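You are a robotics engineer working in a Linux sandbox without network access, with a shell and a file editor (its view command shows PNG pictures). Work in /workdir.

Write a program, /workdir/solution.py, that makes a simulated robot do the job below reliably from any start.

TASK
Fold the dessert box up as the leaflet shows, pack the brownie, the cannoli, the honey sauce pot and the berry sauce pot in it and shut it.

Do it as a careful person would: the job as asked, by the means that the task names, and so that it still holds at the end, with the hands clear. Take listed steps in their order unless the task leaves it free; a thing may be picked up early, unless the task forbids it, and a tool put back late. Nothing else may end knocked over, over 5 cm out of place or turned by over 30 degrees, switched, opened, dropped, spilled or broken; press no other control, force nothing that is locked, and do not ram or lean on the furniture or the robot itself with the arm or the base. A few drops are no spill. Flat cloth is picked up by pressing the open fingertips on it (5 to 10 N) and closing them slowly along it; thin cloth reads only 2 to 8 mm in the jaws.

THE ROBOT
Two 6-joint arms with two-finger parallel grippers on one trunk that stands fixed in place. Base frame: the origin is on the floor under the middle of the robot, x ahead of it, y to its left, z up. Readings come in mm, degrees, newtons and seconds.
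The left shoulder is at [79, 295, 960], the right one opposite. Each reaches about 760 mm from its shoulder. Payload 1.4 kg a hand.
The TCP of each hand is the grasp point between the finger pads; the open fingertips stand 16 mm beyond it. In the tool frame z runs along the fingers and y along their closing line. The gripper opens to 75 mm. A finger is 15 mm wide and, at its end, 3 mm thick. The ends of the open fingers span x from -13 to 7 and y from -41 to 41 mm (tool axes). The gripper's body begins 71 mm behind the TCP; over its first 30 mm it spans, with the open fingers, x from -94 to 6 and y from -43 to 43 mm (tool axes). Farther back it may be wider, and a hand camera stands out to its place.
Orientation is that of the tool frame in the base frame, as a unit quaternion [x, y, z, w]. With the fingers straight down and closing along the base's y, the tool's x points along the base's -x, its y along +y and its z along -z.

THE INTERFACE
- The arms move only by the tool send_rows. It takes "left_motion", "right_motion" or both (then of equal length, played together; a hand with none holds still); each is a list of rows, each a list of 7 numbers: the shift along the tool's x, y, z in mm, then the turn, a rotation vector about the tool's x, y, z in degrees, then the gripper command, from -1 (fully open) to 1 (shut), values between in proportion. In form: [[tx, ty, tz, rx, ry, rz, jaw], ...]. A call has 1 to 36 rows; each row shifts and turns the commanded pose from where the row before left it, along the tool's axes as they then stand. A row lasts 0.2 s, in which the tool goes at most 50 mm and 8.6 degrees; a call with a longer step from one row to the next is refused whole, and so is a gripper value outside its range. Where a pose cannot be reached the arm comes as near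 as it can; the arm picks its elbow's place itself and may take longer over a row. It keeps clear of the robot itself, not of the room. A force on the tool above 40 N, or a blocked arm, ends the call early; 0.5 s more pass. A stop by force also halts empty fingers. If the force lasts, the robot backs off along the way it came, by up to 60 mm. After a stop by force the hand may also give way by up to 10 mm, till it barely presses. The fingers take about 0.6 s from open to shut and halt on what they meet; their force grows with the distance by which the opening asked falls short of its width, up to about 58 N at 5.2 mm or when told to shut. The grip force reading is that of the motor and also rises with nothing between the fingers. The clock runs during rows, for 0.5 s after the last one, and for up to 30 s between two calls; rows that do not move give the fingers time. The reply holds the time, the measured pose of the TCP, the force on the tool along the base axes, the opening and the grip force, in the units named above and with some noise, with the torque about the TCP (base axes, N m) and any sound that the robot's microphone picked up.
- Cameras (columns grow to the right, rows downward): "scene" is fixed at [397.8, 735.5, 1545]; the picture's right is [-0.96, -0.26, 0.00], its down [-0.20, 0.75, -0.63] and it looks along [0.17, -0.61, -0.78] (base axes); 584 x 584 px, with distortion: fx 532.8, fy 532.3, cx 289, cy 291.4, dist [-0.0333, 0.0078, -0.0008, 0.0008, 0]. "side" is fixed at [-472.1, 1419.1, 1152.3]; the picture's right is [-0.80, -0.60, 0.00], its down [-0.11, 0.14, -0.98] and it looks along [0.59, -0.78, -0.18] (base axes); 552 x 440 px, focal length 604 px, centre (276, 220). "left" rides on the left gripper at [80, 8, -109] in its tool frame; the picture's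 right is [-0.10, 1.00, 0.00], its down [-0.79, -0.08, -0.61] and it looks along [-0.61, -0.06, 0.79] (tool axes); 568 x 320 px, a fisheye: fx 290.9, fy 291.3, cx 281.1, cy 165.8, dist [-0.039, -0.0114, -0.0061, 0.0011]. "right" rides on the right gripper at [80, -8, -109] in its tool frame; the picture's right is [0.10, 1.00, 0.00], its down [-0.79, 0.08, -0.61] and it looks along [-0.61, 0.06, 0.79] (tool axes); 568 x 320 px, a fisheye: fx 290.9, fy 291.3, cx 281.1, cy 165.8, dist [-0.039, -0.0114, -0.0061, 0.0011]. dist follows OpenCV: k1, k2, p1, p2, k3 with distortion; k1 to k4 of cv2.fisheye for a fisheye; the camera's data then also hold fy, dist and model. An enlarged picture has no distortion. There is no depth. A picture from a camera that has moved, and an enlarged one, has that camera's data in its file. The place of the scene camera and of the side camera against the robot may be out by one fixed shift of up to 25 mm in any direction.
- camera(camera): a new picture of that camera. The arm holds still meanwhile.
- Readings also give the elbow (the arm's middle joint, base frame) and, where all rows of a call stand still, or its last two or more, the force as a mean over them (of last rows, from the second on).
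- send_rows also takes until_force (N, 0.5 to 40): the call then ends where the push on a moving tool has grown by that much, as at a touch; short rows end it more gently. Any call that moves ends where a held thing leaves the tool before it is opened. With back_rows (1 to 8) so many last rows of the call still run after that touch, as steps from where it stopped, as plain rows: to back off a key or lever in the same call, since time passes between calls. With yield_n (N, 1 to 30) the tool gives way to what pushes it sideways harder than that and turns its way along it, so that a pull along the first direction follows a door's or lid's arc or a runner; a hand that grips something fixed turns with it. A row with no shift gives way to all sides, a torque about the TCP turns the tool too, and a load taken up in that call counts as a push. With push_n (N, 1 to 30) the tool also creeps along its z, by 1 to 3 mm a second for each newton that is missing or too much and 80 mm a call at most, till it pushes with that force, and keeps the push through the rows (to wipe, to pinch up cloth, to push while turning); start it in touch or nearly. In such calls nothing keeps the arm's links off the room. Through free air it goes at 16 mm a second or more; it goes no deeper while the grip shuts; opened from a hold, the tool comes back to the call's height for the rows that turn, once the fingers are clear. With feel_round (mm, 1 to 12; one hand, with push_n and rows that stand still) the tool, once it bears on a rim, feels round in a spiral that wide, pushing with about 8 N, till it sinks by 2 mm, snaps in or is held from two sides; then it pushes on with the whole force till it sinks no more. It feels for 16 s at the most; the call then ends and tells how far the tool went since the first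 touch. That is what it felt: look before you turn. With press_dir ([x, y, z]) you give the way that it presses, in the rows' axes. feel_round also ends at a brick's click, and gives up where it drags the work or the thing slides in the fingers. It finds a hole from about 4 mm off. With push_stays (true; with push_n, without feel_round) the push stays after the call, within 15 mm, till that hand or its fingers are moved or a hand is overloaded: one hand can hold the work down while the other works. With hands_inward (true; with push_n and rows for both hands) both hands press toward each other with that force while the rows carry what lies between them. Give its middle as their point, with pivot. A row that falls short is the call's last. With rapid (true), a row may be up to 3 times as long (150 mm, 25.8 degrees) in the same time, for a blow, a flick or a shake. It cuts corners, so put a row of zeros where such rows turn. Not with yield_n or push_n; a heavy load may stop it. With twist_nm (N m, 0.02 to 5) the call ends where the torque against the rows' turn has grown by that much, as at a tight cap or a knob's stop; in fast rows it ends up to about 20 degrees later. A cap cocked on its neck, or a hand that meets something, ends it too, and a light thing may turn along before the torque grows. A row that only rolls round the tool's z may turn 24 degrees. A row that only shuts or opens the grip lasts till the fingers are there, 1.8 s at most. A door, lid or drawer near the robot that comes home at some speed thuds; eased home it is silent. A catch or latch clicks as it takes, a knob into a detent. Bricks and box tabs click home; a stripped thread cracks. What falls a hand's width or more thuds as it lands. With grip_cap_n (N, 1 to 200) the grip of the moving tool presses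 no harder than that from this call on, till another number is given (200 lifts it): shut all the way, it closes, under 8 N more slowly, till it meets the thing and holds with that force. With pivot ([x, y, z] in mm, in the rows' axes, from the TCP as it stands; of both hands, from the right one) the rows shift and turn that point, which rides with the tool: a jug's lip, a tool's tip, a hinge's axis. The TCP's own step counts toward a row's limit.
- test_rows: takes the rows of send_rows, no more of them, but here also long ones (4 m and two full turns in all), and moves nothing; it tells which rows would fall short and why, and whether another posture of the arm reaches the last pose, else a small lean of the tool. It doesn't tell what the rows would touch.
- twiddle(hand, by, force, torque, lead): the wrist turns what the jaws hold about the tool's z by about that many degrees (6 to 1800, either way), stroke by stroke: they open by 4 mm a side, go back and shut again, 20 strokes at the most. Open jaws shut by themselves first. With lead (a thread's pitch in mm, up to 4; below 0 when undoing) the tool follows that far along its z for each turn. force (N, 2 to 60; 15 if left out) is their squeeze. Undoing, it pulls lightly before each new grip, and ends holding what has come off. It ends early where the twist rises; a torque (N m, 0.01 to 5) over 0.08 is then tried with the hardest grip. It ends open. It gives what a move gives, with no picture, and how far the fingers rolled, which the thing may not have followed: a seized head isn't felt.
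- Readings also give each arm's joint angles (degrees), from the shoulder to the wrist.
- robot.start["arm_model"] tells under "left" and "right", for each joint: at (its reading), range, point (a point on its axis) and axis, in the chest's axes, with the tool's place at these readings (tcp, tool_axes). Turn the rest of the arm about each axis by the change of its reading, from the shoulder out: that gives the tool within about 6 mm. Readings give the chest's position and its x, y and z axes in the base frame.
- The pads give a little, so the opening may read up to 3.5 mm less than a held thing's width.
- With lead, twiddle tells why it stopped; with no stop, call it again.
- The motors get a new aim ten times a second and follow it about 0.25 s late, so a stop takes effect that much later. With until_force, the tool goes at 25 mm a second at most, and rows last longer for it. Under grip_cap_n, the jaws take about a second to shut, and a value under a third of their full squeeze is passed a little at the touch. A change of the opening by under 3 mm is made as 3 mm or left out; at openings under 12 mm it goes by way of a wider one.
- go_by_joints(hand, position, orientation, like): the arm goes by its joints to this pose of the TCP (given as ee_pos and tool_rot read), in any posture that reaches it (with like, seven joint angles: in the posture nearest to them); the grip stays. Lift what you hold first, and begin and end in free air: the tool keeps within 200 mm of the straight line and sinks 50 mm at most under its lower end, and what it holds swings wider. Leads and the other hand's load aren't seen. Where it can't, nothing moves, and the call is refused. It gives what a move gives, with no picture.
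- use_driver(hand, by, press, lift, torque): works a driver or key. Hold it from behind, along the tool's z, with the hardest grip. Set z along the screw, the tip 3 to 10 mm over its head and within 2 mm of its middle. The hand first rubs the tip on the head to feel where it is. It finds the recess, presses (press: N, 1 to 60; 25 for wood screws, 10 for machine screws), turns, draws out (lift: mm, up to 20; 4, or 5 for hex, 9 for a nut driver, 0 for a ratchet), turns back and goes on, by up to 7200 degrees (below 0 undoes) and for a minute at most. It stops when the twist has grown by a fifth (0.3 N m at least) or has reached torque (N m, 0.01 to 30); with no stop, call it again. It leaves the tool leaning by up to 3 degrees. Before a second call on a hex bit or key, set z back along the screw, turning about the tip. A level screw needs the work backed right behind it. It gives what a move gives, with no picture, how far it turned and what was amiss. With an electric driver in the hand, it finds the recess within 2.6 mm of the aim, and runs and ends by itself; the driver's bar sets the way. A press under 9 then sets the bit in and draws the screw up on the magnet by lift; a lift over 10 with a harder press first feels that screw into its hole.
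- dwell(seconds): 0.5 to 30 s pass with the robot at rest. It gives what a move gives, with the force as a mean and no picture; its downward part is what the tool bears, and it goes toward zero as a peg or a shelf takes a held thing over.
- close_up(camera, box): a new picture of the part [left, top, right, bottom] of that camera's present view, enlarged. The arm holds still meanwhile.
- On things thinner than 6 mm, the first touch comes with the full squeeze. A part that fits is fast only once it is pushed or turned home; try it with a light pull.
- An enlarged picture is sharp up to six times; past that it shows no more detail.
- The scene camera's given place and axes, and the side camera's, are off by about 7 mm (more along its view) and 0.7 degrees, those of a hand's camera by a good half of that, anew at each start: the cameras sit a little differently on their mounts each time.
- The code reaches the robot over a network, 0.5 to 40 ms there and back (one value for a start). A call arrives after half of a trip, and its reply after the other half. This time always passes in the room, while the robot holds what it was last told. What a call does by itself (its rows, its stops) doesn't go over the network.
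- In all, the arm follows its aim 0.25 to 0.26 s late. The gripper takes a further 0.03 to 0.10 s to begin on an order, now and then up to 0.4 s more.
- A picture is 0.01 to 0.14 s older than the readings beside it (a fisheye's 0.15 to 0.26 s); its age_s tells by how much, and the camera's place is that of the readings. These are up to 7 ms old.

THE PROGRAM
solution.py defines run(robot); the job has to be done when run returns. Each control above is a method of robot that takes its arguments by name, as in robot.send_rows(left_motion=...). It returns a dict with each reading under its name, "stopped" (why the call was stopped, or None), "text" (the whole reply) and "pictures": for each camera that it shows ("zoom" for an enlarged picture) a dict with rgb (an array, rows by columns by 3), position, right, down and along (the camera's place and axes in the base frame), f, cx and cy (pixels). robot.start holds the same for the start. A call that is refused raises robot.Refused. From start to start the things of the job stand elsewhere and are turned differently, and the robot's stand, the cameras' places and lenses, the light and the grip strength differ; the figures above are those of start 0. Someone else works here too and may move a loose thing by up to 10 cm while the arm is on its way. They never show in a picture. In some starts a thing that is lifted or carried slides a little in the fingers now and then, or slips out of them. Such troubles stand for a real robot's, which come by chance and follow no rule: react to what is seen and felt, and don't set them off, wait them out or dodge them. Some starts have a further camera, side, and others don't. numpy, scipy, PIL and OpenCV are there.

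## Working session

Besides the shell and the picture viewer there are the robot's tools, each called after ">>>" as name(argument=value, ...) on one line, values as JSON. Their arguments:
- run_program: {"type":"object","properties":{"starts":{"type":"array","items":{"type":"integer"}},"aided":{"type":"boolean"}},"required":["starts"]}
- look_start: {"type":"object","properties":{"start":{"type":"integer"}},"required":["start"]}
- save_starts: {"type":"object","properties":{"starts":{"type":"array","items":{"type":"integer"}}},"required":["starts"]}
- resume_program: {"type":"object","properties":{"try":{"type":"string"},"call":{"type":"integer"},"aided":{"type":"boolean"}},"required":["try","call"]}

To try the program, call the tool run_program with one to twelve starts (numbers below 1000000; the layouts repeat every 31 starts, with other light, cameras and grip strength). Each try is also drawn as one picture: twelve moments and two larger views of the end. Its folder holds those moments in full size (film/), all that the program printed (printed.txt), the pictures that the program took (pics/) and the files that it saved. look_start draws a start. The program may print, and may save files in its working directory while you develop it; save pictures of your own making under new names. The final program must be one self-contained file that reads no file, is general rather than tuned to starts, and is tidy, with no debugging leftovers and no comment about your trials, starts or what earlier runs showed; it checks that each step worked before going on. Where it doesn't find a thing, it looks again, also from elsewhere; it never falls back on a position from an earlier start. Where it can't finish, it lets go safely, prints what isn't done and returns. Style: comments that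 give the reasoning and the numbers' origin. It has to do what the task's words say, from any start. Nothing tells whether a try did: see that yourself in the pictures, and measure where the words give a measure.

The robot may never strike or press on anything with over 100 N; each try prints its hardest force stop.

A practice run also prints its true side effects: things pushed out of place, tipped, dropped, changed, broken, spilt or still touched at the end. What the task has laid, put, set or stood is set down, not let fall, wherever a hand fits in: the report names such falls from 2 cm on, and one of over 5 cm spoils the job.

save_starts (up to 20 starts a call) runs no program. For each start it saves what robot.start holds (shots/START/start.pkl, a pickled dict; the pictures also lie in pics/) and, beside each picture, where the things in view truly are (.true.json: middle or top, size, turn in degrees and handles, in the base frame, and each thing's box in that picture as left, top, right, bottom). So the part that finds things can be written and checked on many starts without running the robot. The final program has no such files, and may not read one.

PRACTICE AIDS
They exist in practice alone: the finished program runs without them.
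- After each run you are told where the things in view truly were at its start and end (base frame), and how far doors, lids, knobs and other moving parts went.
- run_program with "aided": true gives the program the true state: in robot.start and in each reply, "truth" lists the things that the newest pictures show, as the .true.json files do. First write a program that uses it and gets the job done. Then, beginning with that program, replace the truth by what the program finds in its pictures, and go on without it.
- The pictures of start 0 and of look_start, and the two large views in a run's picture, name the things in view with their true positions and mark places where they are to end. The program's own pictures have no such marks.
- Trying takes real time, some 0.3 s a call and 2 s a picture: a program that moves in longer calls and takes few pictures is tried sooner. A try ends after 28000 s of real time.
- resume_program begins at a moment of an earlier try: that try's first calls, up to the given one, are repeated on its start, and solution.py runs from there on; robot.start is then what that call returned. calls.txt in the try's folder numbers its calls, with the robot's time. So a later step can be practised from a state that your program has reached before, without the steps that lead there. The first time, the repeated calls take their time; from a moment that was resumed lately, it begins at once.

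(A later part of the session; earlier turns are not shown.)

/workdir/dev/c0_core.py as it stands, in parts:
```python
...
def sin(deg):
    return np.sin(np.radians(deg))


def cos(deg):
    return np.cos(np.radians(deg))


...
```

>>> resume_program(try="046_start21", call=115, aided=true)

```text
start 21: the program ran to its end; ended at 262 s after 19 calls; force stops 0; side effects: dessert box front is still touched; dessert box left front ear is still touched; picture: runs/050_start21/film.png
truly, at the start (base frame, mm): dessert box middle [386.0, 152.0, 741.0], turned -87.0 degrees; brownie middle [471.0, -182.0, 762.0], turned -103.0 degrees; dessert box inside top [390.0, 152.0, 743.0], turned -87.0 degrees; cannoli middle [546.0, -178.0, 763.0], turned -91.0 degrees; honey sauce pot middle [399.0, -141.0, 762.0], turned -95.0 degrees; berry sauce pot middle [329.0, -190.0, 762.0], turned -95.0 degrees; dessert box front wall middle [290.0, 147.0, 741.0], turned to 0.0 degrees (shut 90.0, open 0.0); dessert box right front ear middle [297.0, 19.0, 741.0], turned to -0.0 degrees (shut 90.0, open 0.0); dessert box right outer wall middle [392.0, 16.0, 741.0], turned to 0.0 degrees (shut 90.0, open 0.0); dessert box left front ear middle [284.0, 276.0, 741.0], turned to -0.0 degrees (shut 90.0, open 0.0); dessert box left outer wall middle [379.0, 288.0, 741.0], turned to 0.0 degrees (shut 90.0, open 0.0); dessert box right wall top middle [394.0, -20.0, 741.0], turned to 0.0 degrees (shut 90.0, open 0.0); dessert box back wall middle [482.0, 157.0, 741.0], turned to -0.0 degrees (shut 90.0, open 0.0); dessert box left wall top middle [378.0, 324.0, 741.0], turned to 0.0 degrees (shut 90.0, open 0.0); dessert box right inner wall middle [396.0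, -55.0, 741.0], turned to 0.0 degrees (shut 90.0, open 0.0); dessert box right back ear middle [487.0, 28.0, 741.0], turned to 0.0 degrees (shut 90.0, open 0.0)
truly, at the end (base frame, mm): dessert box middle [419.0, 129.0, 741.0], turned -85.0 degrees; brownie middle [471.0, -182.0, 762.0], turned -103.0 degrees; dessert box inside top [423.0, 129.0, 743.0], turned -85.0 degrees; cannoli middle [546.0, -179.0, 763.0], turned -91.0 degrees; honey sauce pot middle [399.0, -141.0, 762.0], turned -95.0 degrees; berry sauce pot middle [329.0, -191.0, 762.0], turned -95.0 degrees; dessert box front wall middle [356.0, 124.0, 774.0], turned to 91.4 degrees (shut 90.0, open 0.0); dessert box left front ear middle [345.0, 252.0, 773.0], turned to 0.3 degrees (shut 90.0, open 0.0); dessert box right wall top middle [427.0, 27.0, 808.0], turned to 66.4 degrees (shut 90.0, open 0.0); dessert box left outer wall middle [407.0, 264.0, 742.0], turned to 0.1 degrees (shut 90.0, open 0.0); dessert box right front ear middle [393.0, 26.0, 772.0], turned to 89.5 degrees (shut 90.0, open 0.0); dessert box right inner wall middle [425.0, 52.0, 787.0], turned to 70.5 degrees (shut 90.0, open 0.0); dessert box right lid wing middle [489.0, 18.0, 870.0], turned to -1.1 degrees (shut 90.0, open 0.0); dessert box right outer wall middle [427.0, 25.0, 774.0], turned to 87.9 degrees (shut 90.0, open 0.0); dessert box back wall middle [482.0, 134.0, 774.0], turned to 91.3 degrees (shut 90.0, open 0.0); dessert box tuck flap middle [451.0, 132.0, 945.0], turned to 57.7 degrees (shut 90.0, open 0.0)
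truly, parts that move: dessert box front wall turns from 90 (shut) to 0 (open) degrees: 0 at the start, 0 to 92.2 on the way, 91.4 at the end; dessert box right front ear turns from 90 (shut) to 0 (open) degrees: -0 at the start, -0 to 89.6 on the way, 89.5 at the end; dessert box right outer wall turns from 90 (shut) to 0 (open) degrees: 0 at the start, 0 to 90 on the way, 87.9 at the end; dessert box left front ear turns from 90 (shut) to 0 (open) degrees: -0 at the start, -0.6 to 0.3 on the way, 0.3 at the end; dessert box left outer wall turns from 90 (shut) to 0 (open) degrees: 0 at the start, 0 to 0.1 on the way, 0.1 at the end; dessert box right wall top turns from 90 (shut) to 0 (open) degrees: 0 at the start, 0 to 81.7 on the way, 66.4 at the end; dessert box back wall turns from 90 (shut) to 0 (open) degrees: -0 at the start, -0 to 92 on the way, 91.3 at the end; dessert box left wall top turns from 90 (shut) to 0 (open) degrees: 0 at the start, 0 to 0.3 on the way, 0.3 at the end
pick 15.081374355064572 20 [97. 27. 24. 17.]
(-1, 35, 30)
238 behind r [ -14. -144.  100.] F [ 2. -1.  3.] w 75.0 box(418,129,741,y5,t0) B=92 F=92 rI=9 rO=45 rT=50 rbe=88 rfe=88 rw=-1
240   push [-16. -66.  79.] w75 e [ -8.  -6. -10.] f [-0.  1. -2.] B=92 F=92 rI=12 rO=76 rT=75 rbe=89 rfe=89 rw=-1
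241   push [-13. -52.  65.] w71 e [-5. -1. -4.] f [ 1.  0. -2.] B=92 F=92 rI=17 rO=81 rT=82 rbe=89 rfe=89 rw=-1
243 half r [  -5. -107.   25.] F [ 1. -4.  7.] w 44.4 B=91 F=91 rI=71 rO=87 rT=71 rbe=90 rfe=90 rw=-1
245 near r [ -11. -106.   14.] F [2. 2. 2.] w 19.4 B=91 F=91 rI=95 rO=89 rT=74 rbe=90 rfe=90 rw=-1
248 shut12 r [ -10. -105.   14.] F [ 1. -0.  6.] w 14.6 B=91 F=91 rI=101 rO=90 rT=72 rbe=90 rfe=90 rw=-1
249 down r [ -11. -103.   14.] F [ 2.  1. 10.] w 14.6 B=91 F=91 rI=102 rO=90 rT=72 rbe=90 rfe=90 rw=-1
250 down r [ -12. -103.    3.] F [ 2.  2. 14.] w 13.0 B=91 F=91 rI=107 rO=90 rT=70 rbe=90 rfe=90 rw=-1
252 down r [ -14. -102.    1.] F [ 2.  1. 24.] w 12.1 B=91 F=91 rI=107 rO=90 rT=70 rbe=90 rfe=90 rw=-1
254 hard r [ -13. -102.    2.] F [3. 3. 2.] w 8.4 box(419,129,741,y5,t0) B=91 F=91 rI=111 rO=90 rT=69 rbe=90 rfe=90 rw=-1
256 hard down r [ -13. -101.    3.] F [ 7.  6. 14.] w 8.4 B=91 F=91 rI=111 rO=90 rT=69 rbe=90 rfe=90 rw=-1
257 relax r [ -13. -105.    1.] F [ 4.  5. -8.] w 8.4 B=91 F=91 rI=111 rO=90 rT=69 rbe=90 rfe=90 rw=-1
258 open r [ -12. -114.    8.] F [ 2.  2. -4.] w 30.5 B=91 F=91 rI=98 rO=89 rT=69 rbe=90 rfe=90 rw=-1
260 off r [ -54. -107.   94.] F [ 4.  4. -1.] w 33.5 B=91 F=91 rI=77 rO=88 rT=68 rbe=90 rfe=90 rw=-1
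regain 0.8000000000000114 [ 6.2 10.4 -2.2] [-2.1 -4.3 -2.7]  [-4.   4.  24.1]
262 up r [-53. -92. 131.] F [-0. -0. -3.] w 33.5 B=91 F=91 rI=70 rO=88 rT=66 rfe=90 rw=-1
[ 1.5 -1.9 -3.5]
## rroll: call 134 t 262.0 box(419,129,741,y5,t0) B=91 F=91 rI=70 rO=88 rT=66 rfe=90 rw=-1 tuck=58
```

```bash
cd /workdir; cat > /tmp/k.py <<'E'
import pickle,numpy as np,sys
s=lambda a:np.sin(np.radians(a)); c=lambda a:np.cos(np.radians(a))
for run in sys.argv[1:]:
  for e in pickle.load(open(f'/workdir/runs/{run}/log.pkl','rb')):
    r=e['r']; A={t['name'][12:]:t['now'] for t in r['truth'] if 'now' in t}
    if 'right inner wall' not in A: continue
    O,T,I=A['right outer wall'],A['right wall top'],A['right inner wall']
    if O+T+I<235: continue
    hy,hz=103+65*c(O)+7*c(O+T),1.4+65*s(O)+7*s(O+T); p=O+T+I
    print(run[:3],r['time_s'],'O%.1f T%.1f I%.1f psi%.1f'%(O,T,I,p),'tab y%.1f z%.2f'%(hy+66*c(p),hz+66*s(p)),'w',r['right_grip_width'],'grip',r['right_grasp_force'],'B',A.get('back wall'),'F',A['front wall'],A['right back ear'],A['right front ear'])
E
python3 /tmp/k.py 045_start21 048_start21 049_start21 050_start21; grep -n "RIM" dev/c1_flat.py | head; sed -n 1,30p dev/c1_flat.py
```

```text
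8:RIM = [[(-129.5, 11), (-129.5, 101)], [(-127.7, 103), (-126.5, 135.6), (-112.4, 160.8), (-70.3, 160.8)],
19:    for line in RIM:


# ---------------------------------------------------------------- the flat blank

# Box frame: origin on the table under the middle of the floor, x towards the lid, y to the left.
# Left half of the cut outline in mm, measured in enlarged pictures; only the stretches with
# bare table beside them.
RIM = [[(-129.5, 11), (-129.5, 101)], [(-127.7, 103), (-126.5, 135.6), (-112.4, 160.8), (-70.3, 160.8)],
       [(-61.4, 171.3), (-59.4, 239.4), (-47.5, 239.4)], [(-18.8, 239.4), (18.8, 239.4)],
       [(47.5, 239.4), (59.4, 239.4), (61.4, 171.3)],
       [(70.3, 160.8), (112.4, 160.8), (126.5, 135.6), (127.7, 107)],
       [(139.6, 111.9), (151.5, 125.7), (168.3, 138.6), (185.1, 148), (226.7, 148), (249, 94)],
       [(256.4, 88.1), (292, 88.1)], [(314.8, 65.3), (314.8, 0)]]


def rim_points(step=6):
    """Points along the outline on the card's upper face, and the outward direction at each."""
    points, normals = [], []
    for line in RIM:
        for a, b in zip(np.array(line[:-1]), np.array(line[1:])):
            n, t = max(1, int(np.linalg.norm(b - a) / step)), unit(b - a)
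            for i in range(n):
                x, y = a + (b - a) * (i + 0.5) / n
                points += [(x, y, CARD), (x, -y, CARD)]
                normals += [(-t[1], t[0], 0), (-t[1], -t[0], 0)]
    return np.array(points), np.array(normals)


class Place:
    """Where the box stands on the table."""Traceback (most recent call last):
  File "/tmp/k.py", line 7, in <module>
    O,T,I=A['right outer wall'],A['right wall top'],A['right inner wall']
          ~^^^^^^^^^^^^^^^^^^^^
KeyError: 'right outer wall'
```

```bash
cd /workdir; ls; ls dev; wc -l dev/*.py
```

```text
__pycache__
dev
mk.sh
pics
runs
shots
solution.py
start0
an1.py
an2.py
an3.py
an4.py
an5.py
an6.py
an7.py
base.py
c0_core.py
c1_flat.py
c2_box.py
c3_plan.py
cal14.pkl
cal17.pkl
cal19.pkl
cal21.pkl
cal25.pkl
ck
dbg.py
e1.py
e10.py
e11.py
e12.py
e13.py
e14.py
e15.py
e16.py
e17.py
e18.py
e19.py
e2.py
e20.py
e21.py
e22.py
e23.py
e24.py
e25.py
e26.py
e3.py
e4.py
e5.py
e6.py
e7.py
e8.py
e9.py
env.py
fake.py
fit19.pkl
fit25.pkl
kin.py
lg.py
lock
rect.py
x_tools.py
    22 dev/an1.py
    60 dev/an2.py
    41 dev/an3.py
    27 dev/an4.py
    16 dev/an5.py
    10 dev/an6.py
    23 dev/an7.py
    86 dev/base.py
   420 dev/c0_core.py
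   130 dev/c1_flat.py
    78 dev/c2_box.py
   147 dev/c3_plan.py
    94 dev/dbg.py
    20 dev/e1.py
    36 dev/e10.py
    67 dev/e11.py
    79 dev/e12.py
    26 dev/e13.py
    45 dev/e14.py
    55 dev/e15.py
    43 dev/e16.py
    37 dev/e17.py
    44 dev/e18.py
    52 dev/e19.py
    21 dev/e2.py
    43 dev/e20.py
    55 dev/e21.py
    73 dev/e22.py
    95 dev/e23.py
   129 dev/e24.py
   157 dev/e25.py
   168 dev/e26.py
    17 dev/e3.py
    51 dev/e4.py
    34 dev/e5.py
    25 dev/e6.py
    23 dev/e7.py
    34 dev/e8.py
    38 dev/e9.py
    22 dev/env.py
    38 dev/fake.py
    31 dev/kin.py
     6 dev/lg.py
    14 dev/rect.py
    36 dev/x_tools.py
  2768 total
```

```bash
cd /workdir; cat dev/e26.py; cat /tmp/k.py
```

```text
def backwall(L):
    L.box=Box(390,163,51,{**L.box.angles,'front':43,'back':44,'flap':62}); L.mem['o2']=(1,-20,0); l,r=L.g.arms; hold(L.g,r,L.box,np.array([20,-190,CARD]),leaning(-30,40,0))
def over_parts(b,o):
    R=rot(X,o[1])@tool(X,o[2],o[0])
    def at(a,r,f=0,out=0,z=0): return b.pose(np.array([64,40,1.4])+rot(-Y,a)@[r,0,-4-out]+z*Z+out*X*0,R,75,-X,rot(-Y,a)@[0,0,f])
    def ridge(a,f=0,back=0,z=-22): return b.pose(np.array([64,40,1.4])+rot(-Y,a)@[190,0,0]+[9+back,0,z],R,75,-X,[-f,0,0])
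    return [[ridge(50,0,22,70)],[ridge(50,0,22,-15)],[ridge(60,1.5),ridge(75,1.5),ridge(90,1.5)],[at(100,150,2),at(106,100,3)],[at(115,56,3)],[at(128,54,4)],[at(138,54,6)],[at(146,54,7)],[at(146,54,7)],[at(135,54,4),at(110,54,1),at(95,54,0,15),at(90,60,0,35,200)]]
def over(L):
    g=L.g; l,r=g.arms; b=L.sense(); L.only=['F','B','lid','tuck','lbe']; Q=over_parts(b,L.mem['o2']); L.finger=-X; L.rep(l,'start')
    travel(g,l,Q[0][0],b); L.go(l,Q[1],'behind',150,-X); L.go(l,Q[2],'90',150,-X); L.go(l,Q[3],'106',150,-X); g.push(l,Q[4:9],120,9.5)
    g.reply=L.robot.dwell(seconds=7); L.rep(l,'7s',-X); L.go(l,Q[9][:-1],'off',150,-X)
    p,R=r.true(r.goal)[:2]; g.move({r:[(p,R),(p-60*R[:,2],R)]},200); L.box=b.folded({'back':85}); L.sense()
def ear_path(b,name,wall,o):
    s=SIDES[name]; e=1 if wall=='back' else -1; key='%s %s ear'%(name,wall); a0=min(b.angles[key],0); az0,az1,tilt,r0,r1=o
    def pose(a,f,out=0):
        st=b.folded({key:a,wall:min(b.angles[wall],90) if a>0 else b.angles[wall]}); t=np.clip(a/110,0,1)
        p=b.local(st.on(key,[e*90,s*(136 if a>30 else 143),-5-out]))
        return b.pose(p,leaning(s*(az0+t*(az1-az0)),tilt,s*(r0+t*(r1-r0))),0,None,b.R.T@st.frame(key)[0]@[0,0,f])
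    p=pose(a0,0,20); return [(p[0]-55*p[1][:,2],*p[1:]),p,pose(a0,0),pose(25,2),pose(55,2.5),pose(85,2.5),pose(110,2.5),pose(135,3),pose(100,1),pose(70,0),pose(60,0,25)]
def ear_plans(L,b,name,other=None):
    P=[]
    for wall,opts in (('front',[(abs(r+30)/30+abs(t-30)/5+abs(z+80)/10,(-65,z,t,r,r+d)) for r in (0,30,-30,60) for d in (30,0) for t in (25,35) for z in (-80,-60)]),
                      ('back',[(0,(z,-20,50,r0,r1)) for z in (-80,-100) for r0,r1 in((90,30),(90,60),(60,60))])):
        o=opts[pick(getattr(L.g,name),[(c,ear_path(b,name,wall,o)[:8]) for c,o in opts],other,[b],['lid','back','flap',name+' wing'])][1]; print(o); P.append(ear_path(b,name,wall,o))
    return P
def wing_pose(b,name,o,wing,back,gap=3,jaw=0,out=0,f=0):
    s=SIDES[name]; k,gam=o; st=b.folded({'back':back,name+' wing':wing}); R=b.R.T@st.frame(name+' wing')[0]
    a=np.array([cos(gam),s*sin(gam),0]); p=b.local(st.on(name+' wing',[195,s*126,1.4]+out*a))
    return b.pose(p,R@axes(-a,k*cross(Z,a)*s),gap,None,[-f,0,0],jaw)
def wing(L,name):
    g=L.g; b=L.sense(); arm=getattr(g,name); c=name[0]; L.only=['F','B','lid',c+'w',c+'be']; B=b.angles['back']
    def parts(o): w=lambda *a,**k: wing_pose(b,name,o,*a,**k); return [[w(0,B,60,60,65)],[w(0,B,60,60)],[w(0,B)],[w(-40,88)],[w(-18,94,f=1.5)]]
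    opts=[(abs(m-40)/10,(k,m)) for k in (1,-1) for m in (40,20,60,75,0)]
    o=opts[pick(arm,[(c,[p[-1] for p in parts(o)]) for c,o in opts],resting(g.other(arm)))][1]; P=parts(o); print(o)
    travel(g,arm,P[0][0],b); g.move({arm:P[1]},130); L.go(arm,P[2],'pinch',60,grip_cap_n=200,wait=3); L.go(arm,P[3],'twist',120,wait=12); L.go(arm,P[4],'fwd',100,wait=2)
    let_go(L,arm,40,65); L.box=b.folded({'back':90,name+' wing':-18}); L.sense()
def roll_parts(b,s,o,x=-15):
    u=s*Y; ax=cross(u,Z); a0=b.angles[('left' if s>0 else 'right')+' outer']
    def up(outer,psi,tilt,gap,d=57,f=2):
        p=np.array([x,s*103,1.4])+rot(ax,outer)@(65*u)+rot(ax,psi)@(d*u-4*Z)
        return b.pose(p,tool(u,tilt,o[0],0,o[1]),gap,-u,rot(ax,psi)@(f*Z))
    def at(z,tilt,gap,f=(0,0),jaw=None,y=105): return b.pose([x,s*y,z],tool(u,tilt,o[0],0,o[1]),gap,u,[0,s*f[0],f[1]],jaw)
    return [[at(30,50,0,y=275),at(13,50,0,y=262),at(11,50,0,y=226)],[up(12,17,50,0,f=1),up(30,36,50,0,f=1.3)],
            [up(52,58,50,0,f=1),up(72,83,50,0,f=1.5)],[up(90,112,50,0),up(90,135,48,0,54)],[up(90,165,42,0,52,2.5)],[up(90,197,36,0,50,3)],
            [up(88,160,42,0,52,1),up(70,125,46,0,54,0),at(125,50,0,y=160),at(150,50,0,y=200)]]
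def best(L,b,name,other=None,want=10):
    s=SIDES[name]; arm=getattr(L.g,name)
    opts=[(abs(abs(a)-want)/10,(k,a)) for k in (1,-1) for a in (0,20,-20,30,-30,10,-10)]
    o=opts[pick(arm,[(c,[p[-1] for p in roll_parts(b,s,o)[:6]]) for c,o in opts],other,[b.folded({'back':88})],['lid',name+' wing'])][1]; print(o); return roll_parts(b,s,o)
def lifted(b,o,h,f=0):
    p,*rest=grip_pose(b,o,91,force=(0,0,-f)); return (p+h*Z+(128-np.sqrt(128**2-h*h))*b.R[:,0],*rest)
def slant(b,o,r,gap):
    p=grip_pose(b,o,b.angles['front']+8,34)[0]; R=grip_pose(b,o,70)[1]; return p-(r-30)*R[:,2],R,gap,np.zeros(6)
def bring(L,h,to):
    g=L.g; b=L.sense(); L.only=['F','B']; s=1 if h is g.left else -1; there=Box(*to,b.angles)
    way=[Box(*(b.xya+t*(np.array(to)-b.xya))) for t in np.linspace(0,1,6)]
    opts=[(abs(a)/10,(k,a,s*y)) for k in (1,-1) for a in (0,15,-15,30,-30) for y in (40,)]
    o=opts[pick(h,[(c,[slant(b,o,95,50),slant(b,o,30,50)]+[grip_pose(v,o,90) for v in way]) for c,o in opts])][1]; print(o)
    park(g,g.other(h),b); travel(g,h,slant(b,o,95,50),b); g.move({h:[slant(b,o,30,50)]},120); L.go(h,[grip_pose(b,o,70)],'pinch',60,grip_cap_n=200,wait=3)
    L.go(h,[grip_pose(b,o,70,force=(0,0,-3)),grip_pose(b,o,90,force=(0,0,-4))]+[grip_pose(v,o,90,force=(0,0,-1)) for v in way],'drag',100,wait=1); b=L.box=there
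    g.move({h:[grip_pose(b,o,65,force=(0,0,-3))]},100); let_go(L,h,50,70); L.sense()
def rbring(L): bring(L,L.g.right,(415,175,-16))
def take(L,name,to):
    g=L.g; b=L.sense(); s=SIDES[name]; arm=getattr(g,name); h=g.other(arm); F=b.angles['front']; L.only=['F','B']
    there=Box(*to,{**b.angles,'front':85})
    work=Sweep(arm,follow(arm,[p[-1] for p in best(L,there,name)])+sum([follow(arm,p[2:8]) for p in ear_plans(L,there,name)],[]))
    opts=[(abs(a-25)/10+abs(y-35)/10,(k,s*a,-s*y)) for k in (1,-1) for a in (25,15,35) for y in (35,50,65)]
    ok=[(c,o,follow(h,[slant(b,o,95,50),slant(b,o,30,50),grip_pose(b,o,90)]+[lifted(there,o,55)])) for c,o in opts]; print([round(Sweep(h,t).to_room()) for c,o,t in ok if t])
    ok=[(c,o) for c,o,t in ok if t and Sweep(h,t).to_room()>12]
    o=L.mem['o']=ok[pick(h,[(c,[grip_pose(there,o,91)]) for c,o in ok],work,[there],['flap','lid'])][1]; print(o)
    park(g,arm,b); travel(g,h,slant(b,o,95,50),b); g.move({h:[slant(b,o,30,50)]},120); L.go(h,[grip_pose(b,o,70)],'pinch',60,grip_cap_n=200,wait=3)
    L.go(h,[grip_pose(b,o,70,force=(0,0,-3)),grip_pose(b,o,90,force=(0,0,-4))],'upright',100)
    L.go(h,[grip_pose(Box(*(b.xya+t*(np.array(to)-b.xya))),o,90,force=(0,0,-1)) for t in np.linspace(0,1,6)],'drag',100,wait=1); b=L.box=Box(*to,{**b.angles,'front':85})
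    L.go(h,[grip_pose(b,o,85,force=(0,0,-20))],'press',60,wait=1); L.sense(); estimate(L,h)
def estimate(L,h):
    o=L.mem['o']; p,R=h.pose(); n=R[:,1]*np.sign(R[:,1]@L.box.R[:,0]); yaw=azimuth(n); lean=np.degrees(np.arcsin(-n[2]))
    c=p-rot(Z,yaw)@(np.array([-64,o[2],0])+rot(Y,lean)@[0,0,30]); print('  est',c[:2],round(yaw,1),round(90+lean),'z',round(p[2]-TABLE,1),'true',L.box.xya)
def ears(L,name):
    g=L.g; b=L.sense(); arm=getattr(g,name); L.only=['F','B',name[0]+'fe',name[0]+'be',name[0]+'w','lid']; s=SIDES[name]
    for p,wall in zip(ear_plans(L,b,name,resting(g.other(arm))),('front','back')):
        travel(g,arm,p[0],L.box,0); g.move({arm:p[1:3]},150); L.go(arm,p[3:5],'55',100); L.go(arm,p[5:6],'85',100); L.go(arm,p[6:7],'110',100); L.go(arm,p[7:8],'135',100)
        g.reply=L.robot.dwell(seconds=5); L.rep(arm,'5s')
        L.go(arm,p[8:],'off',200); L.box.angles['%s %s ear'%(name,wall)]=78; L.sense()
    L.box.angles['back']=80; L.sense()
    if real() and min(L.box.angles[name+' front ear'],L.box.angles[name+' back ear'])<55: raise SystemExit
def under(L,name):
    g=L.g; b=L.sense(); s=SIDES[name]; arm=getattr(g,name); h=g.other(arm); c=name[0]; L.only=['F','B',c+'O',c+'T',c+'I',c+'fe',c+'be']; o=L.mem['o']; u=s*Y
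    P=L.mem['P']=best(L,b,name,resting(h)); travel(g,arm,P[0][0],b)
    L.go(h,[lifted(b,o,0),lifted(b,o,25),lifted(b,o,55)],'lift',100); L.go(arm,P[0][1:],'under',100,-u); L.shot([0,s*170,40],150)
    g.move({h:[lifted(b,o,25),lifted(b,o,0,2),lifted(b,o,0,20)],arm:P[1][:1]},80,wait=1); L.rep(h,'down'); L.sense(); estimate(L,h)
def sweep(L,name):
    g=L.g; b=L.sense(); s=SIDES[name]; arm=getattr(g,name); side_only(L,name); u=s*Y
    P=L.mem['P']=best(L,b,name,resting(g.other(arm))); L.finger=-u
    L.go(arm,P[1][1:],'s1',100,-u); g.push(arm,P[2:6],120,10); g.reply=L.robot.dwell(seconds=3); L.rep(arm,'3s',-u)
    L.go(arm,P[6],'off',170,-u)
    L.box=b.folded({name+' outer':52,name+' top':25,name+' inner':45}); L.sense()
def turn_parts(b,s,o,x=0):
    u=s*Y; ax=cross(u,Z); name='left' if s>0 else 'right'; a0=b.angles[name+' outer']; k0=b.angles[name+' top']+b.angles[name+' inner']
    R=rot(Y,-o[1])@tool(u,o[2],o[0])
    def up(outer,psi,gap=75,f=2,out=0,z=0):
        p=np.array([x,s*103,1.4+z])+rot(ax,outer)@(65*u)+rot(ax,psi)@(55*u-(4+out)*Z)
        return b.pose(p,R,gap,-u,rot(ax,psi)@(f*Z))
    def at(z,gap,f=(0,0),jaw=None,y=106): return b.pose([x,s*y,z],R,gap,u,[0,s*f[0],f[1]],jaw)
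    return [[up(a0,a0+k0,60,0,18,45)],[up(a0,a0+k0,60,0,18)],[up(72,102,60,1.5),up(90,128,60,2)],[up(90,155,66,2.5)],[up(90,178,68,3)],
            [at(46,60,(0,-3))],[at(34,48,(0,-3))],[at(26,34,(0,-2))],[at(22,20,(0,-1))],[at(20,9,(0,0),0)],[at(22,30,y=108),at(24,30,y=110),at(26,30,y=112),at(100,30,y=112)]]
def best2(L,b,name,other=None):
    s=SIDES[name]; arm=getattr(L.g,name)
    opts=[(abs(a-25)/8+abs(t-5)/10,(k,a,t)) for k in (1,-1) for a in (25,15,35,45) for t in (0,10)]
    o=opts[pick(arm,[(c,[p[-1] for p in turn_parts(b,s,o)]) for c,o in opts],other,[b.folded({'back':88})],['lid',name+' wing','flap'])][1]; print(o); return turn_parts(b,s,o)
def shift(L,name,to):
    g=L.g; b=L.sense(); h=g.other(getattr(g,name)); o=L.mem['o']; L.only=['F','B']; arm=getattr(g,name)
    there=Box(*to,b.angles); park(g,arm,b)
    L.go(h,[grip_pose(Box(*(b.xya+t*(np.array(to)-b.xya))),o,91,force=(0,0,-1)) for t in np.linspace(0,1,6)],'drag',100,wait=1,grip_cap_n=200); b=L.box=there
    L.go(h,[grip_pose(b,o,94,force=(0,0,-20))],'press',60,wait=1); L.sense(); estimate(L,h)
def side_only(L,name): c=name[0]; L.only=['F','B','lid',c+'w',c+'O',c+'T',c+'I',c+'fe',c+'be']
def capture(L,name):
    g=L.g; b=L.sense(); s=SIDES[name]; arm=getattr(g,name); side_only(L,name); u=s*Y
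    P=best2(L,b,name,resting(g.other(arm))); L.finger=-u
    travel(g,arm,P[0][0],b); L.go(arm,P[1],'behind',120,-u,grip_cap_n=25); g.push(arm,P[2:5],120,12); L.finger=u
    g.push(arm,P[5:7],70,12); g.reply=L.robot.dwell(seconds=3); L.rep(arm,'3s',u)
    p,R=P[5][0][:2]; L.go(arm,[(p,R,72),(p+25*Z,R,72),(p+b.R@(15*u+60*Z),R,72),(p+b.R@(15*u+90*Z),R,72)],'off',150,u); L.box=b.folded({name+' outer':52,name+' top':25,name+' inner':55}); L.sense()
def chain(b,o,back,lid,tuck,f=0,d=32,gap=3,jaw=0):
    st=b.folded({'back':back,'lid':lid,'flap':tuck}); R=b.R.T@st.frame('flap')[0]
    a=np.array([cos(o[1]),sin(o[1]),0]); p=b.local(st.on('flap',[254+32,o[2],1.4]+(d-32)*a))
    return b.pose(p,R@axes(-a,o[0]*cross(Z,a)),gap,None,[-f,0,0],jaw)
def nudge(L,name):
    g=L.g; b=L.sense(); s=SIDES[name]; arm=getattr(g,name); side_only(L,name); L.only.append('tuck'); B=b.angles['back']; T=b.angles['flap']
    def parts(o): c=lambda *a,**k: chain(b,o,*a,**k); return [[c(B,0,T,d=95,gap=70,jaw=70)],[c(B,0,T,gap=70,jaw=70)],[c(B,0,T)],[c(85,4,T-8,1),c(92,7,T-8,1.5)]]
    opts=[(abs(a)/10,(k,s*a,s*y)) for k in (1,-1) for a in (0,15,30,45,-15) for y in (30,)]
    o=opts[pick(arm,[(c,[p[-1] for p in parts(o)]) for c,o in opts],resting(g.other(arm)))][1]; P=parts(o); print(o)
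    travel(g,arm,P[0][0],b); g.move({arm:P[1]},130); L.go(arm,P[2],'pinch',60,grip_cap_n=200,wait=3); L.go(arm,P[3],'pull',90,wait=3)
    let_go(L,arm,60,65); L.box=b.folded({'back':89}); L.sense()
def finish_parts(b,s,o,x=-8):
    u=s*Y; ax=cross(u,Z); name='left' if s>0 else 'right'; a0=b.angles[name+' outer']
    R=lambda tilt: rot(Y,-np.interp(tilt,[0,40],[o[1],o[2]]))@tool(u,tilt,o[0])
    def at(z,tilt,gap,f=(0,0),jaw=None,y=106): return b.pose([x,s*y,z],R(tilt),gap,u,[0,s*f[0],f[1]],jaw)
    def up(outer,psi,tilt,gap=75,f=2,out=0,z=0):
        p=np.array([x,s*103,1.4+z])+rot(ax,outer)@(65*u)+rot(ax,psi)@(52*u-(6+out)*Z)
        return b.pose(p,R(tilt),gap,-u,rot(ax,psi)@(f*Z))
    psi=a0+b.angles[name+' top']+b.angles[name+' inner']; end=at(22,0,34,y=112); z=end[1][:,2]
    return [[up(a0,psi,40,75,0,22,30)],[up(a0,psi,40,75,0,12)],[up(68,psi+28,40,75,1.5),up(86,160,38,75,2)],[up(90,184,24,70,2.5)],[at(55,3,58,(-5,-2))],
            [at(48,0,56,(-5,-5)),at(42,-2,52,(-5,-6))],[at(35,-2,48,(-5,-6)),at(29,-2,44,(-5,-6))],[at(24,-2,39,(-4,-6)),at(20,-2,33,(-4,-6))],[at(17,-2,27,(-3,-6)),at(15,-2,21,(-2,-6))],[at(14,-1,14,(-1,-5))],[end,(end[0]-85*z,*end[1:])]]
def rollover(L,name):
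    g=L.g; b=L.sense(); s=SIDES[name]; arm=getattr(g,name); side_only(L,name); u=s*Y
    opts=[(abs(a-25)/8+abs(t-20)/10,(k,a,t)) for k in (1,-1) for a in (25,15,35,45) for t in (10,20,30)]
    o=opts[pick(arm,[(c,[p[-1] for p in finish_parts(b,s,o)]) for c,o in opts],resting(g.other(arm)),[b.folded({'back':90})],['lid',name+' wing','flap'])][1]; print(o); P=finish_parts(b,s,o); L.finger=-u
    travel(g,arm,P[0][0],b); L.go(arm,P[1],'behind',120,-u,grip_cap_n=25); g.push(arm,P[2:4],120,12); L.finger=u
    L.go(arm,sum(P[4:7],[]),'half',50,u); squeeze(L,arm,P,u)
def squeeze(L,arm,P,u):
    g=L.g; p,R=P[9][0][:2]; b=L.box; h=g.other(arm)
    def at(z,gap,down): return (p+(z-14)*Z,R,gap,np.r_[-down*Z-b.R@u])
    L.go(arm,[at(27,36,4),at(26,28,4),at(26,20,4)],'near',50,u)
    L.go(arm,[at(26,0,4)],'shut12',50,u,grip_cap_n=12,wait=6)
    for z,f in ((22,10),(16,16),(10,22)): L.go(arm,[at(z,0,f)],'down',50,u,wait=2)
    L.shot([0,-100,40],110,'scene')
    L.go(arm,[at(12,0,8)],'hard',50,u,grip_cap_n=200,wait=4); L.go(arm,[at(12,0,24)],'hard down',50,u,wait=3)
    L.go(arm,[at(14,0,0)],'relax',50,u); L.go(arm,[at(15,30,0)],'open',50,u,wait=3); L.go(arm,P[10],'off',150,u); L.shot([0,-100,40],110,'scene')
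    t=g.reply['time_s']; a=arm.aim; g.regain(arm); print('regain',g.reply['time_s']-t,arm.aim[0]-a[0],arm.reading[0]-arm.aim[0],g.reply['text'][:0],h.felt)
    p,R=arm.true(arm.goal)[:2]; L.go(arm,[(p+20*Z,R),(p+40*Z,R)],'up',80); print(arm.pose()[0]-p-40*Z)
def rtake(L): take(L,'right',(420,175,-16))
def rears(L): ears(L,'right')
def runder(L): under(L,'right')
def rsweep(L): sweep(L,'right')
def rshift(L): shift(L,'right',(410,130,5))
def rnudge(L): nudge(L,'right')
def rroll(L): rollover(L,'right')
def run(robot):
    Lab(robot).play(backwall,over,rbring,rtake,rears,runder,rsweep,rshift,rnudge,rroll)
import pickle,numpy as np,sys
s=lambda a:np.sin(np.radians(a)); c=lambda a:np.cos(np.radians(a))
for run in sys.argv[1:]:
  for e in pickle.load(open(f'/workdir/runs/{run}/log.pkl','rb')):
    r=e['r']; A={t['name'][12:]:t['now'] for t in r['truth'] if 'now' in t}
    if 'right inner wall' not in A: continue
    O,T,I=A['right outer wall'],A['right wall top'],A['right inner wall']
    if O+T+I<235: continue
    hy,hz=103+65*c(O)+7*c(O+T),1.4+65*s(O)+7*s(O+T); p=O+T+I
    print(run[:3],r['time_s'],'O%.1f T%.1f I%.1f psi%.1f'%(O,T,I,p),'tab y%.1f z%.2f'%(hy+66*c(p),hz+66*s(p)),'w',r['right_grip_width'],'grip',r['right_grasp_force'],'B',A.get('back wall'),'F',A['front wall'],A['right back ear'],A['right front ear'])
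```

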